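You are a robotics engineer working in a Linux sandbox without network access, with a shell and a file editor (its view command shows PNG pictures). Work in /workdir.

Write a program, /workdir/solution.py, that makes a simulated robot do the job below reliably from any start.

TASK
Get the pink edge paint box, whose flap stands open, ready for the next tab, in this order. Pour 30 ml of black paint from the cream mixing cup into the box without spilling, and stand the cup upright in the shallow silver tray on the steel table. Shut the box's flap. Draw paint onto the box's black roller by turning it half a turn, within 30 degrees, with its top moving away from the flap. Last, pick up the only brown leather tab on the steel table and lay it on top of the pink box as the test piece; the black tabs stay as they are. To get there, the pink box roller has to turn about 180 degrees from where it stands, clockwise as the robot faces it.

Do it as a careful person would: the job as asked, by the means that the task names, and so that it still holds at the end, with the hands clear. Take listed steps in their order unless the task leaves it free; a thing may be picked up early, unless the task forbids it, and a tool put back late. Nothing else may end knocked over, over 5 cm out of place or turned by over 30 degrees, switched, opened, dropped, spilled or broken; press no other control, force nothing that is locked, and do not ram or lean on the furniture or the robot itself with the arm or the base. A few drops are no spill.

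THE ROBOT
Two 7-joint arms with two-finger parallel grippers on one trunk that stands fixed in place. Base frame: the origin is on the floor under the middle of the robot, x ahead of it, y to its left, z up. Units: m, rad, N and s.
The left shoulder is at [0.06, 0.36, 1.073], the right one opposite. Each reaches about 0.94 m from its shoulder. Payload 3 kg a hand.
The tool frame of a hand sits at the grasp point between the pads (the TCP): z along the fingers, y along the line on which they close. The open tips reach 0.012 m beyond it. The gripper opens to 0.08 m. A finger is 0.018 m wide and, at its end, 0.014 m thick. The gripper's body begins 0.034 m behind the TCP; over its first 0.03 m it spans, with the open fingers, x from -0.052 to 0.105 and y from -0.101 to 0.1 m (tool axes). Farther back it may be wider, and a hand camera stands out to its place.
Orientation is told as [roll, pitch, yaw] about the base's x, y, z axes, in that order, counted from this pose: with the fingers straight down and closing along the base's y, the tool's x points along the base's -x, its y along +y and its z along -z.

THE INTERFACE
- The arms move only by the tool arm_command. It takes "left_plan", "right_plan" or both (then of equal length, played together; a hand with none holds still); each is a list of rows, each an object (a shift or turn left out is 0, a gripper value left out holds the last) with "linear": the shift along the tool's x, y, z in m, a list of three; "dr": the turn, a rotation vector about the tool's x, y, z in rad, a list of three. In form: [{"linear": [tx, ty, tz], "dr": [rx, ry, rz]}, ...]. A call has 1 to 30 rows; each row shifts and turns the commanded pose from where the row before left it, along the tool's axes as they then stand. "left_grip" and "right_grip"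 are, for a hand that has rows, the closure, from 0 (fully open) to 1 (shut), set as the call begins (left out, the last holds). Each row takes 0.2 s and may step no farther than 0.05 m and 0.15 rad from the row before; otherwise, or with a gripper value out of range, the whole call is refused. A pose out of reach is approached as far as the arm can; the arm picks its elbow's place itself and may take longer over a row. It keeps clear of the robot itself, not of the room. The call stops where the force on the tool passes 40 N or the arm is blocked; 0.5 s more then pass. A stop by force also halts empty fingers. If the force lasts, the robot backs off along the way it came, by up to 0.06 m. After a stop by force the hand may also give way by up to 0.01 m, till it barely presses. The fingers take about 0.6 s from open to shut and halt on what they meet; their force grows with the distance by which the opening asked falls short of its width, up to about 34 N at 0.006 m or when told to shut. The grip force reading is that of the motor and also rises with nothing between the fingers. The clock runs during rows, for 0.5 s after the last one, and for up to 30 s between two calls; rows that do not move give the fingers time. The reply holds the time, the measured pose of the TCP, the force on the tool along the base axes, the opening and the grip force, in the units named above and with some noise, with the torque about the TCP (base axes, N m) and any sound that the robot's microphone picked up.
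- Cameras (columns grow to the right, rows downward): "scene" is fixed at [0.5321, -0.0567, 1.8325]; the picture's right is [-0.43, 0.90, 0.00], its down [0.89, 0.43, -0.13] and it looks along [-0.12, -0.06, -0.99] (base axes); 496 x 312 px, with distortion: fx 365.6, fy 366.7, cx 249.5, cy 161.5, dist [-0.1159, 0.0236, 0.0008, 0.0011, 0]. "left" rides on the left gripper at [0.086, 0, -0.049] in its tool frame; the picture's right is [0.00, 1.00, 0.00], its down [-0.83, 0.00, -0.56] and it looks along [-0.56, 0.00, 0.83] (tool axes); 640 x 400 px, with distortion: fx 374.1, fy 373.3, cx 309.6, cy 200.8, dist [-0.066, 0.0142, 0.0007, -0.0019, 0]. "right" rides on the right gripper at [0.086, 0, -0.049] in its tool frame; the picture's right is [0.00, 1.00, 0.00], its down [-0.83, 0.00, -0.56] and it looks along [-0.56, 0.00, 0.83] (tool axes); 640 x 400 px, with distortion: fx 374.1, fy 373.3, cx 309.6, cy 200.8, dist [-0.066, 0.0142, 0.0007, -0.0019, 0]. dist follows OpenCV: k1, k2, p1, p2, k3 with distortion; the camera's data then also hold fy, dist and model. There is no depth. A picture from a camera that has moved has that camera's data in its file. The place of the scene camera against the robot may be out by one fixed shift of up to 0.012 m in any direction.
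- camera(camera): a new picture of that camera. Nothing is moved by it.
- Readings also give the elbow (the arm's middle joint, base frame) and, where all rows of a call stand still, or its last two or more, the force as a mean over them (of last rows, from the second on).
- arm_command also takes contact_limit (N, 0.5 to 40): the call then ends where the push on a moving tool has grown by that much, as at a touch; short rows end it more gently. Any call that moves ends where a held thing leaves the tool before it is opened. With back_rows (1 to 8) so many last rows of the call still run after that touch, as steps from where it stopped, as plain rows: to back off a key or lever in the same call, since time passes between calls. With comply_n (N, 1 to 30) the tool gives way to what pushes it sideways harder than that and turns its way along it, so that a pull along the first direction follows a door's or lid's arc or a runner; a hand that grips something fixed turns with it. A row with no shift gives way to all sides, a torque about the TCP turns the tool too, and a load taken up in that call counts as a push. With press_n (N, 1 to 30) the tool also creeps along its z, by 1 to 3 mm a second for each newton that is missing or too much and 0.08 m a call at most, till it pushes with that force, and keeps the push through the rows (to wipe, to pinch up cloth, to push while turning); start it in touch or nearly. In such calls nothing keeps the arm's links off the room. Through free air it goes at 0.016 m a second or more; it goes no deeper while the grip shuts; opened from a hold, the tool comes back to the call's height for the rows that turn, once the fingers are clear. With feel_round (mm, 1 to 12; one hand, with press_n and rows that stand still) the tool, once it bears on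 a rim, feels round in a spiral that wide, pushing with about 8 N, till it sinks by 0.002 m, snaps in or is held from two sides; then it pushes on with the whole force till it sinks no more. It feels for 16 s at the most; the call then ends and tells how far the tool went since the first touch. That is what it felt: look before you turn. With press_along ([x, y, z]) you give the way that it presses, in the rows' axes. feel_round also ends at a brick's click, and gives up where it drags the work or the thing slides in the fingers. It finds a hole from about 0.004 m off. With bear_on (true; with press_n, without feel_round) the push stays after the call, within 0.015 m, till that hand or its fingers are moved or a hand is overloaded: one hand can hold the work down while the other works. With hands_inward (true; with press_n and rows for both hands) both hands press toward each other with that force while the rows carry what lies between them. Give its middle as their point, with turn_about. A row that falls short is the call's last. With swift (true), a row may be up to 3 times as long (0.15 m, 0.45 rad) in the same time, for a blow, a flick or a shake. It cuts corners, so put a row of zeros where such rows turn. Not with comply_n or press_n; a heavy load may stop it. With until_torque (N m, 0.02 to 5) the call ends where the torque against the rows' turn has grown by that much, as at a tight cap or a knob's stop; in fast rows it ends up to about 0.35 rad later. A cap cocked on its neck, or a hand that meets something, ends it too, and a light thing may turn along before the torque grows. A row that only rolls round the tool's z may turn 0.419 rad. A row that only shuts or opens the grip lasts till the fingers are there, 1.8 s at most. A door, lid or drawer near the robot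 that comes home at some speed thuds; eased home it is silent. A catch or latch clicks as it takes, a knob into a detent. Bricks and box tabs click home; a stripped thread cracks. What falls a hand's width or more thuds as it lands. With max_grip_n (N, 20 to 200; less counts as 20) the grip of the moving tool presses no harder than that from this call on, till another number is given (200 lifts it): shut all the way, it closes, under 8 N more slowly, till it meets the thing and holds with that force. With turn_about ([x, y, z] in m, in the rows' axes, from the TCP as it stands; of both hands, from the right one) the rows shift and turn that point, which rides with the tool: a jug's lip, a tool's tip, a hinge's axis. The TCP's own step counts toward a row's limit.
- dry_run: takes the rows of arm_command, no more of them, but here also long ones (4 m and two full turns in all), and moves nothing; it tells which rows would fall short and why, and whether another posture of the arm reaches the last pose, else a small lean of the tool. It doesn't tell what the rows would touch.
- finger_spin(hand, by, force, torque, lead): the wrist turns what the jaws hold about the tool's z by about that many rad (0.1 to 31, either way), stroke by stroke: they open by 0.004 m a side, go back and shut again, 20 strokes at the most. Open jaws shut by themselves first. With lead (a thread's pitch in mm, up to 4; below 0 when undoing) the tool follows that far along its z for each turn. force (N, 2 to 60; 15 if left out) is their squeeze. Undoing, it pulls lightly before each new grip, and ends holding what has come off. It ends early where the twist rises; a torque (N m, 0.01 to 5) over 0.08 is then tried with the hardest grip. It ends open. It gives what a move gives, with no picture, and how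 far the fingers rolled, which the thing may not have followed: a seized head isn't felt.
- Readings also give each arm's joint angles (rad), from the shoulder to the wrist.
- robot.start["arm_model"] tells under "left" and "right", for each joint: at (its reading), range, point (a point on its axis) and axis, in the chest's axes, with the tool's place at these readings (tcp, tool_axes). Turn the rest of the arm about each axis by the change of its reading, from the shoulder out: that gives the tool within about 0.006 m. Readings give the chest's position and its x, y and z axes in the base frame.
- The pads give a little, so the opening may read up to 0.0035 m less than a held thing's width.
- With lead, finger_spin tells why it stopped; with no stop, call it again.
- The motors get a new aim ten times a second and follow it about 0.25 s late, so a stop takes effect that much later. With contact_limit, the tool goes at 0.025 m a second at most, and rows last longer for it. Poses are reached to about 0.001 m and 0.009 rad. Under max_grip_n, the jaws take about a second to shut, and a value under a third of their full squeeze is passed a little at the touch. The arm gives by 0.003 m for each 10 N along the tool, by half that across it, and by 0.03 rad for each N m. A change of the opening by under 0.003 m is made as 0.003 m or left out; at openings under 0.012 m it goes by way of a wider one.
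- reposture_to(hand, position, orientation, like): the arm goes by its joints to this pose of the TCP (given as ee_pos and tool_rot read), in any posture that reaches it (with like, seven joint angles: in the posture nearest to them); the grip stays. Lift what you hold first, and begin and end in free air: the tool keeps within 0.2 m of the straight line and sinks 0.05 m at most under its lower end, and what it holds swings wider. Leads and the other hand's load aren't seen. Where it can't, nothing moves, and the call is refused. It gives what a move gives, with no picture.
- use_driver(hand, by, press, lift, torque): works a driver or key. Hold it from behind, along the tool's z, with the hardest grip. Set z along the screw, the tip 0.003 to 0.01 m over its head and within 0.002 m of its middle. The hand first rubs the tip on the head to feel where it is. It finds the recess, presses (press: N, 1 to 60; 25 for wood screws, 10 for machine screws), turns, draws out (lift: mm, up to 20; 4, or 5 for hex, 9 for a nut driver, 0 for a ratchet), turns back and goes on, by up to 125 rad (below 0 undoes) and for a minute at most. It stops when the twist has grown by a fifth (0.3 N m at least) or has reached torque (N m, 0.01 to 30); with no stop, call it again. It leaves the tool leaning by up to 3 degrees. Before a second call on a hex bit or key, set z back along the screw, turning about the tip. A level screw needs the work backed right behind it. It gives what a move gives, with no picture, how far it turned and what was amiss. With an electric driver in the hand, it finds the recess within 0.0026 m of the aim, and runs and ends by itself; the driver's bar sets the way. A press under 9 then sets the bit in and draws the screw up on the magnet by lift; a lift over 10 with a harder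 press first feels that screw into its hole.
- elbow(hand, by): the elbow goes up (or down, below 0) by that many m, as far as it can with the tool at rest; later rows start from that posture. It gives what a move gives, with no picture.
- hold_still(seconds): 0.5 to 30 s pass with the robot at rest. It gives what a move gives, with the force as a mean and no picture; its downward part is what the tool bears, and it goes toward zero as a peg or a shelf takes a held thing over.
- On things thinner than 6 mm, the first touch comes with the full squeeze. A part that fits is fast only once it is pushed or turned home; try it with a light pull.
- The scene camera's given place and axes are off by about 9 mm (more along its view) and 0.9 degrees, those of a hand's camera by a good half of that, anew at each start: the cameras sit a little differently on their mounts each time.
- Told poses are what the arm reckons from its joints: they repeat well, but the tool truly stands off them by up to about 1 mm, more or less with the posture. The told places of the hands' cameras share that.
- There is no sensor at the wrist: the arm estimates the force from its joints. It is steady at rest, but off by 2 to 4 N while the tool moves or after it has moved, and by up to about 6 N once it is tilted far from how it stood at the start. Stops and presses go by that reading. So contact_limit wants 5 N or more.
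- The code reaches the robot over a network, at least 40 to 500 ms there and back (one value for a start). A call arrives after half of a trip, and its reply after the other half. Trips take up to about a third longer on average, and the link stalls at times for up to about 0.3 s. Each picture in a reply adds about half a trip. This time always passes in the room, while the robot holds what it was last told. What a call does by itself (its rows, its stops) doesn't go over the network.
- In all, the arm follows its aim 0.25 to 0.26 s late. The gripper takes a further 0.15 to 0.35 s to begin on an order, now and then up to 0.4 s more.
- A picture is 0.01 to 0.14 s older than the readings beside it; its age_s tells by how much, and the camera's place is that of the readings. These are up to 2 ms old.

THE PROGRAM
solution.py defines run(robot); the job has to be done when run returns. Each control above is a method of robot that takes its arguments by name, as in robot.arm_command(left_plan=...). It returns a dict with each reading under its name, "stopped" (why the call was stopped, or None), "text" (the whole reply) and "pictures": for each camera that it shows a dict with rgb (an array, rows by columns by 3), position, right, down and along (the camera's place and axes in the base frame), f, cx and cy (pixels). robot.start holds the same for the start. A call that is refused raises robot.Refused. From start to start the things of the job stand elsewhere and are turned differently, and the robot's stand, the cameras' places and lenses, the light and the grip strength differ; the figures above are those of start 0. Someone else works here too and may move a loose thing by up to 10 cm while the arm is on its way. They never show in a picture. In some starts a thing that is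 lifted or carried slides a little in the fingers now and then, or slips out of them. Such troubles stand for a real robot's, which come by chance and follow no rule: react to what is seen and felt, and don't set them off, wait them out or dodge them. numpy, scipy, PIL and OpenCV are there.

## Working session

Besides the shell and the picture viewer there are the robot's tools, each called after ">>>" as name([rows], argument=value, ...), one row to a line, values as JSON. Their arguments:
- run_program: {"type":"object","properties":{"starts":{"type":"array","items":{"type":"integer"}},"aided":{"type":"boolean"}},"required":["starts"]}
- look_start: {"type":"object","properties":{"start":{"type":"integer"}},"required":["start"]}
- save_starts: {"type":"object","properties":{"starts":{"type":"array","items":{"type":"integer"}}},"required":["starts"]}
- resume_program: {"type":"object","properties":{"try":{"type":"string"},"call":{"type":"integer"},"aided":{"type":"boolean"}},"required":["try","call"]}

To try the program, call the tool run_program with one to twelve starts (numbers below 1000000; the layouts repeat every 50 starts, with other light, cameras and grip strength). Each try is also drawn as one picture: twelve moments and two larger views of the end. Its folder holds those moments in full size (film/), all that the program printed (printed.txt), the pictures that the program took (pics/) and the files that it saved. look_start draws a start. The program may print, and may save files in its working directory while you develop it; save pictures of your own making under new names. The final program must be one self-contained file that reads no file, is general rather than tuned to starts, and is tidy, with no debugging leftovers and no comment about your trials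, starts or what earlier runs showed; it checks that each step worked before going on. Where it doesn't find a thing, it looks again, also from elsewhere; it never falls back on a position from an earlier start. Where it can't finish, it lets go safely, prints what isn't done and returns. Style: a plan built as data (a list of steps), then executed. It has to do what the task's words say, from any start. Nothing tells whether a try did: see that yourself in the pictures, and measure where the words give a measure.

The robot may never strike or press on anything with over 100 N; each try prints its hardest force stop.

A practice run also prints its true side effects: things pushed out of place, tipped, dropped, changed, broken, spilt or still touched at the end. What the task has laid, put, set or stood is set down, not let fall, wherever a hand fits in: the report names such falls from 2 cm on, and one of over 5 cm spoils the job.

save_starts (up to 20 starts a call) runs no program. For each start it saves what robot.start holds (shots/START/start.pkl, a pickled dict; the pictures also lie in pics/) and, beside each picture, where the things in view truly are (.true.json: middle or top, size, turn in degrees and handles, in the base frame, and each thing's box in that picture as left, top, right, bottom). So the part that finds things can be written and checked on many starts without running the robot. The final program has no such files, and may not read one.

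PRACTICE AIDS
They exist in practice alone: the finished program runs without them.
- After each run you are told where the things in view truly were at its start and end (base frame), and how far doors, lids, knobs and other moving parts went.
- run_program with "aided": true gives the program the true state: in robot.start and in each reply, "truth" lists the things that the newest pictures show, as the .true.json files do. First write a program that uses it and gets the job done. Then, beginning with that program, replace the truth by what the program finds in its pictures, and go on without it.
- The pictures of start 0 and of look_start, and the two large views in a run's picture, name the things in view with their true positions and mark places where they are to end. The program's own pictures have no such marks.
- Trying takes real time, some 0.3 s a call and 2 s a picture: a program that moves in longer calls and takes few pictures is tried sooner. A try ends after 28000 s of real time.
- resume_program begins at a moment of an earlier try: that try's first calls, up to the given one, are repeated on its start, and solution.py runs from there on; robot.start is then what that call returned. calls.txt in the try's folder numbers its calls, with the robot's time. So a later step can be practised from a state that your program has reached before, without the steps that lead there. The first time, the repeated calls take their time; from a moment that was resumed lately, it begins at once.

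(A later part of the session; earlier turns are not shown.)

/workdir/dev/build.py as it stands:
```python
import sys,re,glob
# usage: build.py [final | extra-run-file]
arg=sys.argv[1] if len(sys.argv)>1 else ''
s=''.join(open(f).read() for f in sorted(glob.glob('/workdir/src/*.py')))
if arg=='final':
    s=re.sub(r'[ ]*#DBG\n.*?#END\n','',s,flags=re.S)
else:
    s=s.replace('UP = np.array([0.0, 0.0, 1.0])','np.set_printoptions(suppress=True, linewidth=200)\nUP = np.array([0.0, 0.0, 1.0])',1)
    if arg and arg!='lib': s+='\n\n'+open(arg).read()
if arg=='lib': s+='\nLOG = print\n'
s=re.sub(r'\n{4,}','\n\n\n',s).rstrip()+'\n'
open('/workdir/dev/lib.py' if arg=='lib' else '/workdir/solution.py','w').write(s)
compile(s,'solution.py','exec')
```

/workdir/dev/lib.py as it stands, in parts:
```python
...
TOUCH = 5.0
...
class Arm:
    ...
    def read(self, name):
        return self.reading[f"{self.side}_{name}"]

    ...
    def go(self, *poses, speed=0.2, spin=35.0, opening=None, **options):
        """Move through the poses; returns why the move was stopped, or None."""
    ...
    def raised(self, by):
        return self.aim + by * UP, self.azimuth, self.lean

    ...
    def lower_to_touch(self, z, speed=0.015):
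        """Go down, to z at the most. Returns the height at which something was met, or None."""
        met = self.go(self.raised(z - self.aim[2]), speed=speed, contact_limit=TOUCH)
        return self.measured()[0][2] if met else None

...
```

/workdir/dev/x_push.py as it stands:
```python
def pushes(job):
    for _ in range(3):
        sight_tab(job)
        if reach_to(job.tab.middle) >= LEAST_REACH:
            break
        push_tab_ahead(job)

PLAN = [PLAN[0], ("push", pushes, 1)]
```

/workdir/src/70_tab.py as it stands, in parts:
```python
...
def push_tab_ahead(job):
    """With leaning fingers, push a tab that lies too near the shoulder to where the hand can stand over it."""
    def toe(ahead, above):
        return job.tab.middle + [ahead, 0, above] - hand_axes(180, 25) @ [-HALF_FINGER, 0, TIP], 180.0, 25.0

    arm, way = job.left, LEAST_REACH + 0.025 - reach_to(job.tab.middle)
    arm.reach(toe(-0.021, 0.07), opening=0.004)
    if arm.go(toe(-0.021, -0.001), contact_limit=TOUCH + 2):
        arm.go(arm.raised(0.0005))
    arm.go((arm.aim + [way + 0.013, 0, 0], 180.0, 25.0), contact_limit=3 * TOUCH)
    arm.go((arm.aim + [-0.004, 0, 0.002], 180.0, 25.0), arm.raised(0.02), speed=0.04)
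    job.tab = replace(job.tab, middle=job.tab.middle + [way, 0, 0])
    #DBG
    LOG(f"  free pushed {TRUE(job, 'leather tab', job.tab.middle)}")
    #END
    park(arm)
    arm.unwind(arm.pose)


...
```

```bash
cd /workdir; python - <<'E'
p='src/70_tab.py'
s=open(p).read()
a='''    if arm.go(toe(-0.021, -0.001), contact_limit=TOUCH + 2):
        arm.go(arm.raised(0.0005))
    arm.go((arm.aim + [way + 0.013, 0, 0], 180.0, 25.0), contact_limit=3 * TOUCH)
'''
assert a in s
s=s.replace(a,'''    if not arm.go(toe(-0.021, 0.002), contact_limit=TOUCH + 2):
        arm.lower_to_touch(arm.aim[2] - 0.009, speed=0.004)
    arm.go((arm.aim + [way + 0.013, 0, -0.0005], 180.0, 25.0), contact_limit=3 * TOUCH)
''')
open(p,'w').write(s)
E
python dev/build.py dev/x_push.py; cat dev/x_pour.py; python - <<'E'
import glob,re
for d in sorted(glob.glob('/workdir/runs/04[13]_*')):
    L=open(d+'/log.txt').read()
    L=L[L.index('STEP pour'):L.index('STEP stand')]
    ml=[float(x) for x in re.findall(r' ml ([\d.]+)',L)]
    print(d[-11:], round(ml[0]), [round(ml[0]-m,1) for m in ml[1:]])
E
```

```text
def tip_cup2(job, tilt, onset, hold, spin, back):
    def lip(ahead=0.0, above=0.0):
        return job.box.at(-0.012, 0.037, 0.047) + ahead * heading(wrap(job.box.yaw, 180)) + above * UP
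    arm, start = job.right, job.right.pose
    dry = min(onset - 12, 50.0)
    arm.reach(pouring(job, lip(0.12, 0.11), min(dry, 35.0)), pouring(job, lip(0.05, 0.08), dry), speed=0.1, spin=18)
    arm.reach(pouring(job, lip(0.0, 0.03), dry), pouring(job, lip(0.0, 0.008), dry + 3), speed=0.06, spin=10)
    down = [pouring(job, lip(), t) for t in np.linspace(onset - 4, tilt, 6)]
    arm.reach(down[0], speed=0.03, spin=8)
    arm.reach(*down[1:], spin=spin)
    m = lambda: round(math.degrees(math.acos(held_cup(job).axis[2])) - tilt, 2)
    ms = [m()]
    for _ in range(hold):
        arm.wait(5.0); ms.append(m())
    arm.go(*down[::-1], spin=back)
    arm.go(pouring(job, lip(0.0, 0.008), dry + 3), *[pouring(job, lip(0.0, 0.008), dry + 3)] * 5, spin=12)
    arm.reach(pouring(job, lip(0.0, 0.03), dry), pouring(job, lip(0.05, 0.08), dry),
              pouring(job, lip(0.12, 0.11), min(dry, 35.0)), start, speed=0.1, spin=18)
    return ms

def pours(job):
    arm = job.right
    rim = job.box.top + [0.0, 0.0, 0.14] + max(0.16, 0.52 - job.box.top[0]) * heading(0)
    arm.reach(carrying(job, rim, CUP_AZIMUTH), speed=0.1, spin=10)
    arm.wait(1.0)
    left = measure_paint(job)
    V = [(1, 3, 12), (3, 3, 12), (1, 0.7, 2)] * 2
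    k = int(job.cup_stood.rim[0] * 1000) % 3
    for v in V[k:] + V[:k]:
        tilt = tilt_to_keep(left - 8) + 2.0
        l0 = upright_lean(job)
        ms = tip_cup2(job, tilt, tilt_to_keep(left), *v)
        arm.wait(3.0)
        before, left = left, measure_paint(job)
        LOG(f"V {v} tilt {tilt:.1f} dose {before - left:.1f} lag {tilt - tilt_to_keep(left):.2f} meas {ms} dlean {upright_lean(job) - l0:.2f}")

PLAN = [PLAN[1], PLAN[2], ("pours", pours, 1)]
041_start21 80 [-0.0, 22.2, 22.2, 26.9, 26.9, 27.7, 27.7, 33.6, 33.6]
/041_start4 78 [-0.0, 25.2, 25.3, 25.5, 25.5, 27.9, 27.9, 28.3, 28.3]
041_start75 80 [0.0, 22.4, 22.4, 27.0, 27.0, 26.6, 26.6, 27.3, 27.3, 29.7, 29.7]
041_start76 80 [-0.0, 23.7, 23.7, 29.1, 29.1]
041_start77 79 [-0.0, 24.8, 24.8, 25.6, 25.6, 28.2, 28.2, 28.1, 28.1, 29.3, 29.3]
041_start78 78 [0.0, 22.7, 22.7, 25.4, 25.4, 27.1, 27.1, 28.4, 28.4]
041_start79 80 [0.0, 24.8, 24.8, 30.5, 30.5]
041_start80 80 [0.0, 25.6, 25.6, 26.7, 26.7, 27.1, 27.1, 27.9, 27.8, 28.7, 28.7]
041_start81 80 [-0.0, 23.0, 23.0, 28.0, 28.0, 28.4, 28.5]
041_start83 80 [-0.0, 23.3, 23.3, 25.3, 25.3, 31.8, 31.8]
041_start85 78 [0.0, 22.2, 22.2, 26.7, 26.7, 27.4, 27.4, 29.3, 29.3]
041_start86 80 [-0.0, 22.6, 22.6, 27.7, 27.7, 29.2, 29.2]
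043_start76 80 [0.0, 22.6, 22.6, 30.4, 30.4]
043_start85 80 [0.0, 21.8, 21.8, 31.5, 31.5]
043_start87 79 [0.0, 25.3, 25.3, 28.8, 28.8]
043_start88 81 [0.0, 24.3, 24.3, 27.9, 27.9, 28.3, 28.3, 29.1, 29.1]
043_start91 80 [-0.0, 23.0, 23.0, 29.2, 29.2]
043_start92 80 [-0.0, 25.6, 25.6, 26.1, 26.1, 28.5, 28.5]
043_start93 79 [0.0, 25.8, 25.8, 30.5, 30.5]
043_start94 80 [0.0, 24.3, 24.3, 29.9, 29.9]
043_start95 80 [-0.0, 24.6, 24.6, 26.7, 26.7, 28.0, 28.0, 28.5, 28.5]
043_start96 80 [0.0, 22.5, 22.5, 29.5, 29.5]
043_start97 79 [0.0, 24.1, 24.1, 28.5, 28.6]
043_start98 80 [0.0, 23.6, 23.6, 26.6, 26.6, 27.8, 27.8, 28.1, 28.0, 30.5, 30.5]
```

>>> run_program(starts=[118,168], aided=true)

```text
start 118: the program ran to its end; ended at 46 s after 26 calls; force stops 0; side effects: brown tab was dragged, not carried; picture: runs/050_start118/film.png
truly, at the start (base frame, m): mixing cup middle [0.552, -0.252, 0.795], turned 5.0 degrees; edge paint box middle [0.26, -0.194, 0.788], turned -95.0 degrees; drying tray middle [0.835, -0.236, 0.758], turned 163.0 degrees; pink paint box flap middle [0.26, -0.195, 0.838], turned to 115.0 degrees (shut 0.0, open 115.0); pink box roller middle [0.258, -0.224, 0.794], turned to 0.0 degrees (shut 0.0, open 360.0); leather tab middle [0.279, 0.332, 0.751], turned 95.0 degrees; leather tab middle [0.527, -0.015, 0.762], turned 18.0 degrees; leather tab middle [0.539, -0.011, 0.761], turned 20.0 degrees; leather tab middle [0.471, -0.056, 0.757], turned 57.0 degrees; leather tab middle [0.479, -0.018, 0.755], turned 1.0 degrees; leather tab middle [0.518, -0.039, 0.757], turned 41.0 degrees; leather tab middle [0.511, 0.001, 0.757], turned -78.0 degrees; leather tab middle [0.449, -0.069, 0.76], turned 13.0 degrees; leather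 tab middle [0.447, -0.041, 0.757], turned -40.0 degrees; leather tab middle [0.501, -0.078, 0.759], turned -5.0 degrees; leather tab middle [0.501, -0.033, 0.754], turned -62.0 degrees
truly, at the end (base frame, m): mixing cup middle [0.552, -0.252, 0.795], turned 5.0 degrees; edge paint box middle [0.26, -0.194, 0.788], turned -95.0 degrees; drying tray middle [0.835, -0.236, 0.758], turned 163.0 degrees; pink paint box flap middle [0.26, -0.195, 0.838], turned to 115.0 degrees (shut 0.0, open 115.0); pink box roller middle [0.258, -0.224, 0.794], turned to 0.0 degrees (shut 0.0, open 360.0); leather tab middle [0.329, 0.33, 0.751], turned 72.0 degrees; wiping rag middle [0.336, 0.143, 0.76], its own corners [[0.257, 0.187, 0.759], [0.262, 0.091, 0.762], [0.41, 0.07, 0.757], [0.402, 0.163, 0.76]], 39% lying open; leather tab middle [0.419, 0.042, 0.758], turned 1.0 degrees; leather tab middle [0.382, 0.03, 0.754], turned 33.0 degrees; leather tab middle [0.539, 0.077, 0.758], turned -51.0 degrees; leather tab middle [0.472, 0.04, 0.758], turned -68.0 degrees; leather tab middle [0.445, 0.03, 0.758], turned -39.0 degrees; leather tab middle [0.409, 0.023, 0.757], turned 5.0 degrees; leather tab middle [0.522, 0.063, 0.756], turned -4.0 degrees; leather tab middle [0.494, 0.048, 0.754], turned 14.0 degrees; leather tab middle [0.347, 0.014, 0.753], turned -79.0 degrees
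truly, parts that move: pink paint box flap turns from 0 (shut) to 115 (open) degrees: 115 at the start, 115 to 115 on the way, 115 at the end; pink box roller turns from 0 (shut) to 360 (open) degrees: 0 at the start, 0 to 0 on the way, 0 at the end
Done.

start 168: the program ran to its end; ended at 66 s after 39 calls; force stops 3, the hardest at 40 N; side effects: brown tab was dragged, not carried; picture: runs/050_start168/film.png
truly, at the start (base frame, m): mixing cup middle [0.552, -0.252, 0.795], turned 5.0 degrees; edge paint box middle [0.26, -0.194, 0.788], turned -95.0 degrees; drying tray middle [0.835, -0.236, 0.758], turned 163.0 degrees; pink paint box flap middle [0.26, -0.195, 0.838], turned to 115.0 degrees (shut 0.0, open 115.0); pink box roller middle [0.258, -0.224, 0.794], turned to 0.0 degrees (shut 0.0, open 360.0); leather tab middle [0.279, 0.332, 0.751], turned 95.0 degrees; leather tab middle [0.527, -0.015, 0.762], turned 18.0 degrees; leather tab middle [0.539, -0.011, 0.761], turned 20.0 degrees; leather tab middle [0.561, -0.031, 0.762], turned -12.0 degrees; leather tab middle [0.552, -0.004, 0.76], turned -21.0 degrees; leather tab middle [0.541, -0.027, 0.759], turned -39.0 degrees; leather tab middle [0.539, 0.019, 0.759], turned -7.0 degrees; leather tab middle [0.511, 0.001, 0.757], turned -78.0 degrees; leather tab middle [0.547, -0.015, 0.757], turned 45.0 degrees; leather tab middle [0.518, -0.039, 0.757], turned 41.0 degrees; leather tab middle [0.562, -0.063, 0.763], turned 19.0 degrees
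truly, at the end (base frame, m): mixing cup middle [0.552, -0.252, 0.795], turned 5.0 degrees; edge paint box middle [0.26, -0.194, 0.788], turned -95.0 degrees; drying tray middle [0.835, -0.236, 0.758], turned 163.0 degrees; pink paint box flap middle [0.26, -0.195, 0.838], turned to 115.0 degrees (shut 0.0, open 115.0); pink box roller middle [0.258, -0.224, 0.794], turned to 0.0 degrees (shut 0.0, open 360.0); leather tab middle [0.341, 0.334, 0.751], turned 100.0 degrees; wiping rag middle [0.336, 0.143, 0.76], its own corners [[0.257, 0.187, 0.759], [0.262, 0.091, 0.762], [0.41, 0.07, 0.757], [0.402, 0.163, 0.76]], 39% lying open; leather tab middle [0.419, 0.042, 0.758], turned 1.0 degrees; leather tab middle [0.382, 0.03, 0.754], turned 33.0 degrees; leather tab middle [0.339, 0.028, 0.751], turned -40.0 degrees; leather tab middle [0.37, 0.025, 0.752], turned 75.0 degrees; leather tab middle [0.539, 0.077, 0.758], turned -51.0 degrees; leather tab middle [0.472, 0.04, 0.758], turned -68.0 degrees; leather tab middle [0.445, 0.03, 0.758], turned -39.0 degrees; leather tab middle [0.409, 0.023, 0.757], turned 5.0 degrees; leather tab middle [0.554, 0.087, 0.752], turned -19.0 degrees
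truly, parts that move: pink paint box flap turns from 0 (shut) to 115 (open) degrees: 115 at the start, 115 to 115 on the way, 115 at the end; pink box roller turns from 0 (shut) to 360 (open) degrees: 0 at the start, 0 to 0 on the way, 0 at the end
Done.
```

```bash
cd /workdir; for d in runs/050_*; do awk '/STEP push/{f=1} f' $d/log.txt | grep -E "0\.76.*ln 2[45]|0\.75.*ln 2[45]|  tab |free" | sed -E 's/ q \[[^]]*\]//; s/ +/ /g' | cut -c1-135; done
```

```text
 tab [0.2795 0.3316 0.752 ] 95 TRUE err [ 0.5 -0.4 1. ] yaw 95.0 tilt 0
l t=29.2 [0.2554 0.3316 0.7687] az 180 ln 25.0 err [ 0.6 -0.5 0.4] 0.3 F [-0.5, -1.6, 0.3] op 0.0035 
l t=31.6 [0.2556 0.3314 0.7598] az 180 ln 25.0 err [ 0.2 -0.3 4.9] 0.3 F [-1.1, -0.8, 0.2] op 0.0035 MISS stopped in row 9 (left hand):
l t=34.9 [0.3325 0.3311 0.7642] az 180 ln 25.0 err [-21.7 0.2 0.6] 0.1 F [-1.4, -1.1, 0.4] op 0.0035 MISS stopped in row 2 (left hand):
 free pushed TRUE err [14.2 1.6 1. ] yaw 72.0 tilt 0
 tab [0.3299 0.3296 0.752 ] 72 TRUE err [ 0.9 -0.4 1. ] yaw 72.0 tilt 0
 tab [0.2781 0.332 0.752 ] 95 TRUE err [-0.9 0. 1. ] yaw 95.0 tilt 0
l t=28.6 [0.254 0.332 0.7687] az 180 ln 25.0 err [-0.4 0.5 -0.4] 0.1 F [-0.3, -0.7, 1.5] op 0.0038 
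l t=30.6 [0.2539 0.3322 0.7595] az 180 ln 25.0 err [ 0.2 -0. 5.5] 0.2 F [-0.9, -1.2, -0.4] op 0.0038 MISS stopped in row 8 (left hand):
l t=32.8 [0.3322 0.3322 0.7645] az 180 ln 25.0 err [-47.4 0.4 0.5] 0.1 F [-0.9, -1.1, -0.5] op 0.0038 MISS stopped in row 1 (left hand)
 free pushed TRUE err [45.2 0. 1. ] yaw 87.0 tilt 0
 tab [0.2969 0.3326 0.752 ] 87 TRUE err [-1.1 0.6 1. ] yaw 87.0 tilt 0
l t=51.9 [0.2728 0.3326 0.7687] az 180 ln 25.0 err [0.1 0.1 0.5] 0.2 F [-1.8, -1.2, 0.6] op 0.0038 
l t=54.3 [0.2728 0.3327 0.7599] az 180 ln 25.0 err [0.3 0.1 5.1] 0.2 F [-1.5, -1.5, 0.0] op 0.0038 MISS stopped in row 9 (left hand): t
l t=57.4 [0.3327 0.3328 0.7645] az 180 ln 25.0 err [-5.3 -0.1 1. ] 0.3 F [-2.6, -1.9, -0.5] op 0.0038 MISS stopped in row 2 (left hand)
 free pushed TRUE err [ 2.4 -1.4 1. ] yaw 100.0 tilt 0
 tab [0.3405 0.3345 0.752 ] 100 TRUE err [-0.5 0.5 1. ] yaw 100.0 tilt 0
```

```bash
cd /workdir; ls; ls dev src; wc -l src/*; cat src/70_tab.py
```

```text
dev
pics
runs
shots
solution.py
src
start0
tmp
dev:
base.py
boxfit0.py
build.py
cam.py
collect.py
final_a.py
lg.sh
lib.py
m1.py
m2.py
m3.py
m4.py
m5.py
mont.py
t2.py
t3.py
t_box.py
t_cup.py
t_free.py
t_lay.py
t_mount.py
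t_scene.py
t_seat.py
x_drag.py
x_drop.py
x_dry.py
x_hold.py
x_hold2.py
x_hold3.py
x_pinch.py
x_pinch2.py
x_pinch3.py
x_pour.py
x_push.py
x_tab.py
x_top.py
x_wide.py

src:
10_head.py
20_cam.py
30_box.py
35_cup.py
40_things.py
50_arm.py
60_job.py
70_tab.py
90_run.py
   72 src/10_head.py
  116 src/20_cam.py
  145 src/30_box.py
  122 src/35_cup.py
   52 src/40_things.py
  133 src/50_arm.py
  427 src/60_job.py
  269 src/70_tab.py
   49 src/90_run.py
 1385 total
# ---------------------------------------------------------------- the tab

TAB_V = 0.027
TAB_OPEN, TAB_PINCH = 0.042, 0.025
TAB_AHEAD = 0.004
FORK_PLAY = 11.0
FIRM_SEAT, LEVEL_SEAT = 0.0024, 0.003
CARRY_HEIGHT = TABLE + 0.04
LEAST_REACH = 0.26


def look_for_tab(job):
    arm = job.left
    sweep = [job.box.top + [ahead, aside, 0] for ahead, aside in ((0.08, 0.36), (0.08, 0.12), (0.3, 0.36), (0.3, 0.12))]
    for place in ([job.tab.middle] if job.tab else []) + sweep:
        middle = np.array([max(place[0], 0.36), place[1], TABLE + TAB_THICKNESS])
        arm.rise_to(0.9)
        arm.roam(arm.viewpoint(middle, 0.4, 170, 30))
        tabs = brown_tabs(arm.look(), middle, 0.35, 0.001)
        if tabs:
            return tabs[0]
    raise Trouble("the brown tab is not to be seen")


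def reach_to(place):
    return np.linalg.norm((place - SHOULDER["left"])[:2])


def sight_tab(job):
    """Measure the tab from close by, following it if it has been moved. Returns the picture."""
    arm = job.left
    for _ in range(4):
        tab = job.tab or look_for_tab(job)
        arm.rise_to(tab.middle[2] + 0.08)
        azimuths = tab_azimuths(job, tab) if reach_to(tab.middle) > LEAST_REACH else []
        arm.roam(arm.viewpoint(tab.middle, 0.2, azimuths[0] if azimuths else 180.0, 20))
        view = arm.look()
        seen = brown_tabs(view, tab.middle, 0.12)
        job.tab = seen[0] if seen else look_for_tab(job)
        if seen and np.linalg.norm(job.tab.middle - tab.middle) < 0.02:
            #DBG
            LOG(f"  tab {job.tab.middle.round(4)} {job.tab.yaw:.0f} {TRUE(job, 'leather tab', job.tab.middle)}")
            #END
            return view
    raise Trouble("the tab does not stay in its place")


def tab_lies_higher(job, view):
    """Whether a second, steeper picture shows the tab higher than was thought, as on the rag. If so, that is noted."""
    arm = job.left
    arm.roam(arm.viewpoint(job.tab.middle, 0.25, arm.azimuth, -10))
    steep = arm.look()
    for tab in brown_tabs(steep, job.tab.middle, 0.06)[:1]:
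        rays = np.c_[job.tab.middle - view.position, steep.position - tab.middle]
        place = view.position + rays[:, 0] * np.linalg.lstsq(rays, steep.position - view.position, rcond=None)[0][0]
        #DBG
        LOG(f"  free? {place.round(4)} {TRUE(job, 'leather tab', place)}")
        #END
        if 0.004 < place[2] - job.tab.middle[2] < 0.03:
            job.tab = replace(job.tab, middle=place)
            return True
    return False


def beside_box(job, place, azimuth):
    """Whether the gripper's body keeps off the box, with the fingertips on the table there."""
    body = place + block((-0.062, 0.11), (-0.106, 0.106), [0.0]) @ hand_axes(azimuth, 0.0).T
    box = job.box.place(block((-0.056, 0.056), (-0.066, 0.066), [0.0]))
    return cv2.intersectConvexConvex(*(cv2.convexHull(np.float32(1000 * p[:, :2])) for p in (body, box)))[0] <= 0


def tab_azimuths(job, tab, twist=0.0):
    """The azimuths, the best first, at which the fingers close on the tab's two ends, or twisted from there."""
    easy = bearing(tab.middle - SHOULDER["left"]) + 135
    swings = sorted((wrap(tab.yaw + side + twist - easy) for side in (90, -90)), key=abs)
    return [easy + swing for swing in swings if abs(swing) < 145 and beside_box(job, tab.middle, easy + swing)]


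def push_tab_ahead(job):
    """With leaning fingers, push a tab that lies too near the shoulder to where the hand can stand over it."""
    def toe(ahead, above):
        return job.tab.middle + [ahead, 0, above] - hand_axes(180, 25) @ [-HALF_FINGER, 0, TIP], 180.0, 25.0

    arm, way = job.left, LEAST_REACH + 0.025 - reach_to(job.tab.middle)
    arm.reach(toe(-0.021, 0.07), opening=0.004)
    if not arm.go(toe(-0.021, 0.002), contact_limit=TOUCH + 2):
        arm.lower_to_touch(arm.aim[2] - 0.009, speed=0.004)
    arm.go((arm.aim + [way + 0.013, 0, -0.0005], 180.0, 25.0), contact_limit=3 * TOUCH)
    arm.go((arm.aim + [-0.004, 0, 0.002], 180.0, 25.0), arm.raised(0.02), speed=0.04)
    job.tab = replace(job.tab, middle=job.tab.middle + [way, 0, 0])
    #DBG
    LOG(f"  free pushed {TRUE(job, 'leather tab', job.tab.middle)}")
    #END
    park(arm)
    arm.unwind(arm.pose)


def stand_round_tab(job, twist=0.0, opening=TAB_OPEN, ahead=TAB_AHEAD):
    """Lower the open fingers on both sides of the tab. Returns whether they got down to it; if not, they rise again."""
    arm, middle = job.left, job.tab.middle
    for azimuth in tab_azimuths(job, job.tab, twist)[:1]:
        over = (middle - ahead * heading(azimuth) + (TIP + 0.075) * UP, azimuth, 0.0)
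        arm.reach(over, opening=opening)
        if not arm.go(arm.raised(-0.072), contact_limit=TOUCH + 2):
            arm.lower_to_touch(middle[2] + TIP - 0.006, speed=0.004)
        if arm.aim[2] - TIP < middle[2] + (0.002 if middle[2] > TABLE + 0.005 else -0.0007):
            return True
        #DBG
        LOG(f"  free blocked {azimuth:.0f} twist {twist} at {arm.aim[2] - TIP:.4f}")
        #END
        arm.go(over)
    return False


def turn_tab_clear(job):
    """Feel for a way in which the fingers have room, and turn the tab's ends there. Returns whether there is one."""
    arm = job.left
    twist = next((twist for twist in (45, -45, 90, 22, -22, 68, -68) if stand_round_tab(job, twist)), None)
    if twist is None:
        return False
    arm.go(arm.raised(0.075))
    if not stand_round_tab(job, 90, TAB_SIZE[1] + 0.009, 0.0):
        return False
    place, azimuth, lean = arm.raised(0.0003)
    swings = np.linspace(0, twist + math.copysign(FORK_PLAY, twist), 6)
    free = all(beside_box(job, place, azimuth + swing) for swing in swings)
    if free:
        arm.go(*[(place, azimuth, lean)] * 4, opening=TAB_SIZE[1] + 0.003)
        arm.go((place, azimuth + swings[-1], lean), spin=20)
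        arm.wait(0.6, opening=TAB_SIZE[1] + 0.007)
        job.tab = replace(job.tab, yaw=job.tab.yaw + twist)
    arm.go(arm.raised(0.02), speed=0.04)
    #DBG
    LOG(f"  free turned by {twist} {TRUE(job, 'leather tab', job.tab.middle)}")
    #END
    return free


def straddle_tab(job):
    """Find the tab and stand the fingertips at its two ends, making room for them if need be."""
    for _ in range(5):
        view = sight_tab(job)
        if reach_to(job.tab.middle) < LEAST_REACH:
            push_tab_ahead(job)
        elif stand_round_tab(job) or stand_round_tab(job, ahead=-0.005):
            return
        elif not tab_lies_higher(job, view) and not turn_tab_clear(job):
            break
    job.tab = None
    raise Trouble("the fingers find no room round the tab")


def tab_ends(job):
    """The heights over the fingertips of the tab's two ends, as told by its edge that faces the hand's camera."""
    arm = job.left
    view, axes = arm.look(), hand_axes(arm.azimuth, 0.0)
    warmth = (view.rgb[..., 0] - view.rgb[..., 2]) / (view.rgb.sum(-1) + 30)
    heights, sides = np.arange(-0.005, 0.011, 0.0001), np.linspace(0.003, 0.007, 12)
    edges = block([TAB_SIZE[1] / 2], np.r_[-sides, sides], TIP - heights) @ axes.T
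    pixels = view.project(arm.measured()[0] + job.tab_ahead * heading(arm.azimuth) + edges)
    profiles = map_coordinates(warmth, pixels.T[::-1], order=1, mode="nearest").reshape(2, len(sides), -1).mean(1)
    halves = heights[gaussian_filter1d(profiles, 13, order=1, mode="nearest").argmax(1)]
    return halves.mean() + (halves - halves.mean()) * TAB_SIZE[0] / 2 / sides.mean()


def holds_tab(job):
    return abs(job.left.read("opening") - TAB_SIZE[0]) < 0.003


def pinch_tab(job, least_seat, most_slant):
    """Pinch the tab and lift it a little, anew while it hangs askew or at the very tips. Returns whether it holds."""
    arm = job.left
    place, azimuth, lean = arm.raised(0.0001)
    job.tab_ahead = (job.tab.middle - place) @ heading(azimuth)
    for aside in (0.0, 0.001, -0.001, 0.0):
        arm.go((place + aside * heading(azimuth + 90), azimuth, lean))
        lying = np.clip(tab_ends(job).mean(), -0.001, 0.0015)
        arm.wait(1.0, opening=TAB_PINCH, max_grip_n=200)
        arm.go(arm.raised(0.011), speed=0.03)
        if not holds_tab(job):
            #DBG
            LOG(f"  pinch aside {aside} MISSED opening {arm.read('opening')} {TRUE(job, 'leather tab', arm.measured()[0] - TIP * UP)}")
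            #END
            break
        ends = tab_ends(job) - lying
        #DBG
        LOG(f"  pinch tips {place[2] - TIP:.4f} aside {aside} lying {1000 * lying:.1f} ends {np.sort(1000 * ends).round(1)} opening {arm.read('opening')} {TRUE(job, 'leather tab', arm.measured()[0] - TIP * UP)}")
        #END
        if ends.min() > least_seat and np.ptp(ends) < most_slant:
            return True
        arm.lower_to_touch(place[2] + 0.0007)
        arm.wait(0.6, opening=TAB_OPEN)
    arm.wait(0.6, opening=TAB_OPEN)
    return False


def pick_up_tab(job):
    for demands in [(FIRM_SEAT, LEVEL_SEAT)] * 6 + [(FIRM_SEAT / 2, LEVEL_SEAT)] * 2 + [(-math.inf, math.inf)]:
        straddle_tab(job)
        if pinch_tab(job, *demands):
            return
    raise Trouble("the tab cannot be taken")


def set_tab_down(job, z):
    """Lower the held tab until the fingers meet a top at the height z, and let go of it."""
    arm = job.left
    if not arm.lower_to_touch(z + TIP - 0.005, speed=0.004):
        raise Trouble("nothing was met under the tab")
    #DBG
    LOG(f"  laying at {arm.aim.round(4)} opening {arm.read('opening')}")
    #END
    arm.go(arm.raised(0.0005))
    arm.wait(0.8, opening=TAB_OPEN)
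    arm.go(arm.raised(0.015), speed=0.04)


def lay_tab(job):
    def over(v, z):
        place, azimuth, lean = fingertips(job, arm, v, z, 90.0)
        return place - job.tab_ahead * heading(azimuth), azimuth, lean

    arm = job.left
    if not holds_tab(job):
        pick_up_tab(job)
    if box_shift(job, job.right, 0.006) == math.inf:
        hover_over_box(job, arm, TAB_V, 90.0, speed=0.12)
    else:
        lifted = arm.raised(max(0.0, CARRY_HEIGHT + TIP - arm.aim[2]))
        arm.reach(lifted, over(0.18, 0.012), over(TAB_V, 0.012), speed=0.22, spin=42)
    #DBG
    arm.look()
    LOG(f"  carried {TRUE(job, 'leather tab', arm.measured()[0] - TIP * UP)}")
    #END
    arm.reach(over(TAB_V, 0.005), speed=0.06)
    if holds_tab(job):
        set_tab_down(job, BOX_TOP)
    arm.go(over(TAB_V - 0.02, 0.08), speed=0.1)
    tabs = brown_tabs(arm.look(), job.box.at(0, TAB_V, TAB_THICKNESS), 0.05)
    #DBG
    LOG(f"  laid {tabs and TRUE(job, 'leather tab', tabs[0].middle)}")
    #END
    if not tabs:
        raise Trouble("the tab is not seen on the box")
    park(arm)


def let_go(job):
    """Put back what the hands hold, and take them clear."""
    def cup():
        job.right.rise_to(0.95, speed=0.08)
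        job.right.go(carrying(job, job.cup_stood.rim + 0.11 * UP, CUP_AZIMUTH), speed=0.1, spin=10)
        set_cup_down(job, job.cup_stood.foot, CUP_AZIMUTH)

    def tab():
        azimuth = (tab_azimuths(job, job.tab) or [job.left.azimuth])[0]
        job.left.rise_to(BOX_TOP + 0.04)
        job.left.go(*[(job.tab.middle + above * UP, azimuth, 0.0) for above in (0.09, 0.03)], speed=0.1)
        set_tab_down(job, TABLE)

    for needed, action in ((holds_cup(job), cup), (job.tab and holds_tab(job), tab),
                           (True, lambda: park(job.right)), (True, lambda: park(job.left))):
        try:
            if needed:
                action()
        except (Trouble, job.robot.Refused) as trouble:
            print(f"Trying to let go: {trouble}.")
```

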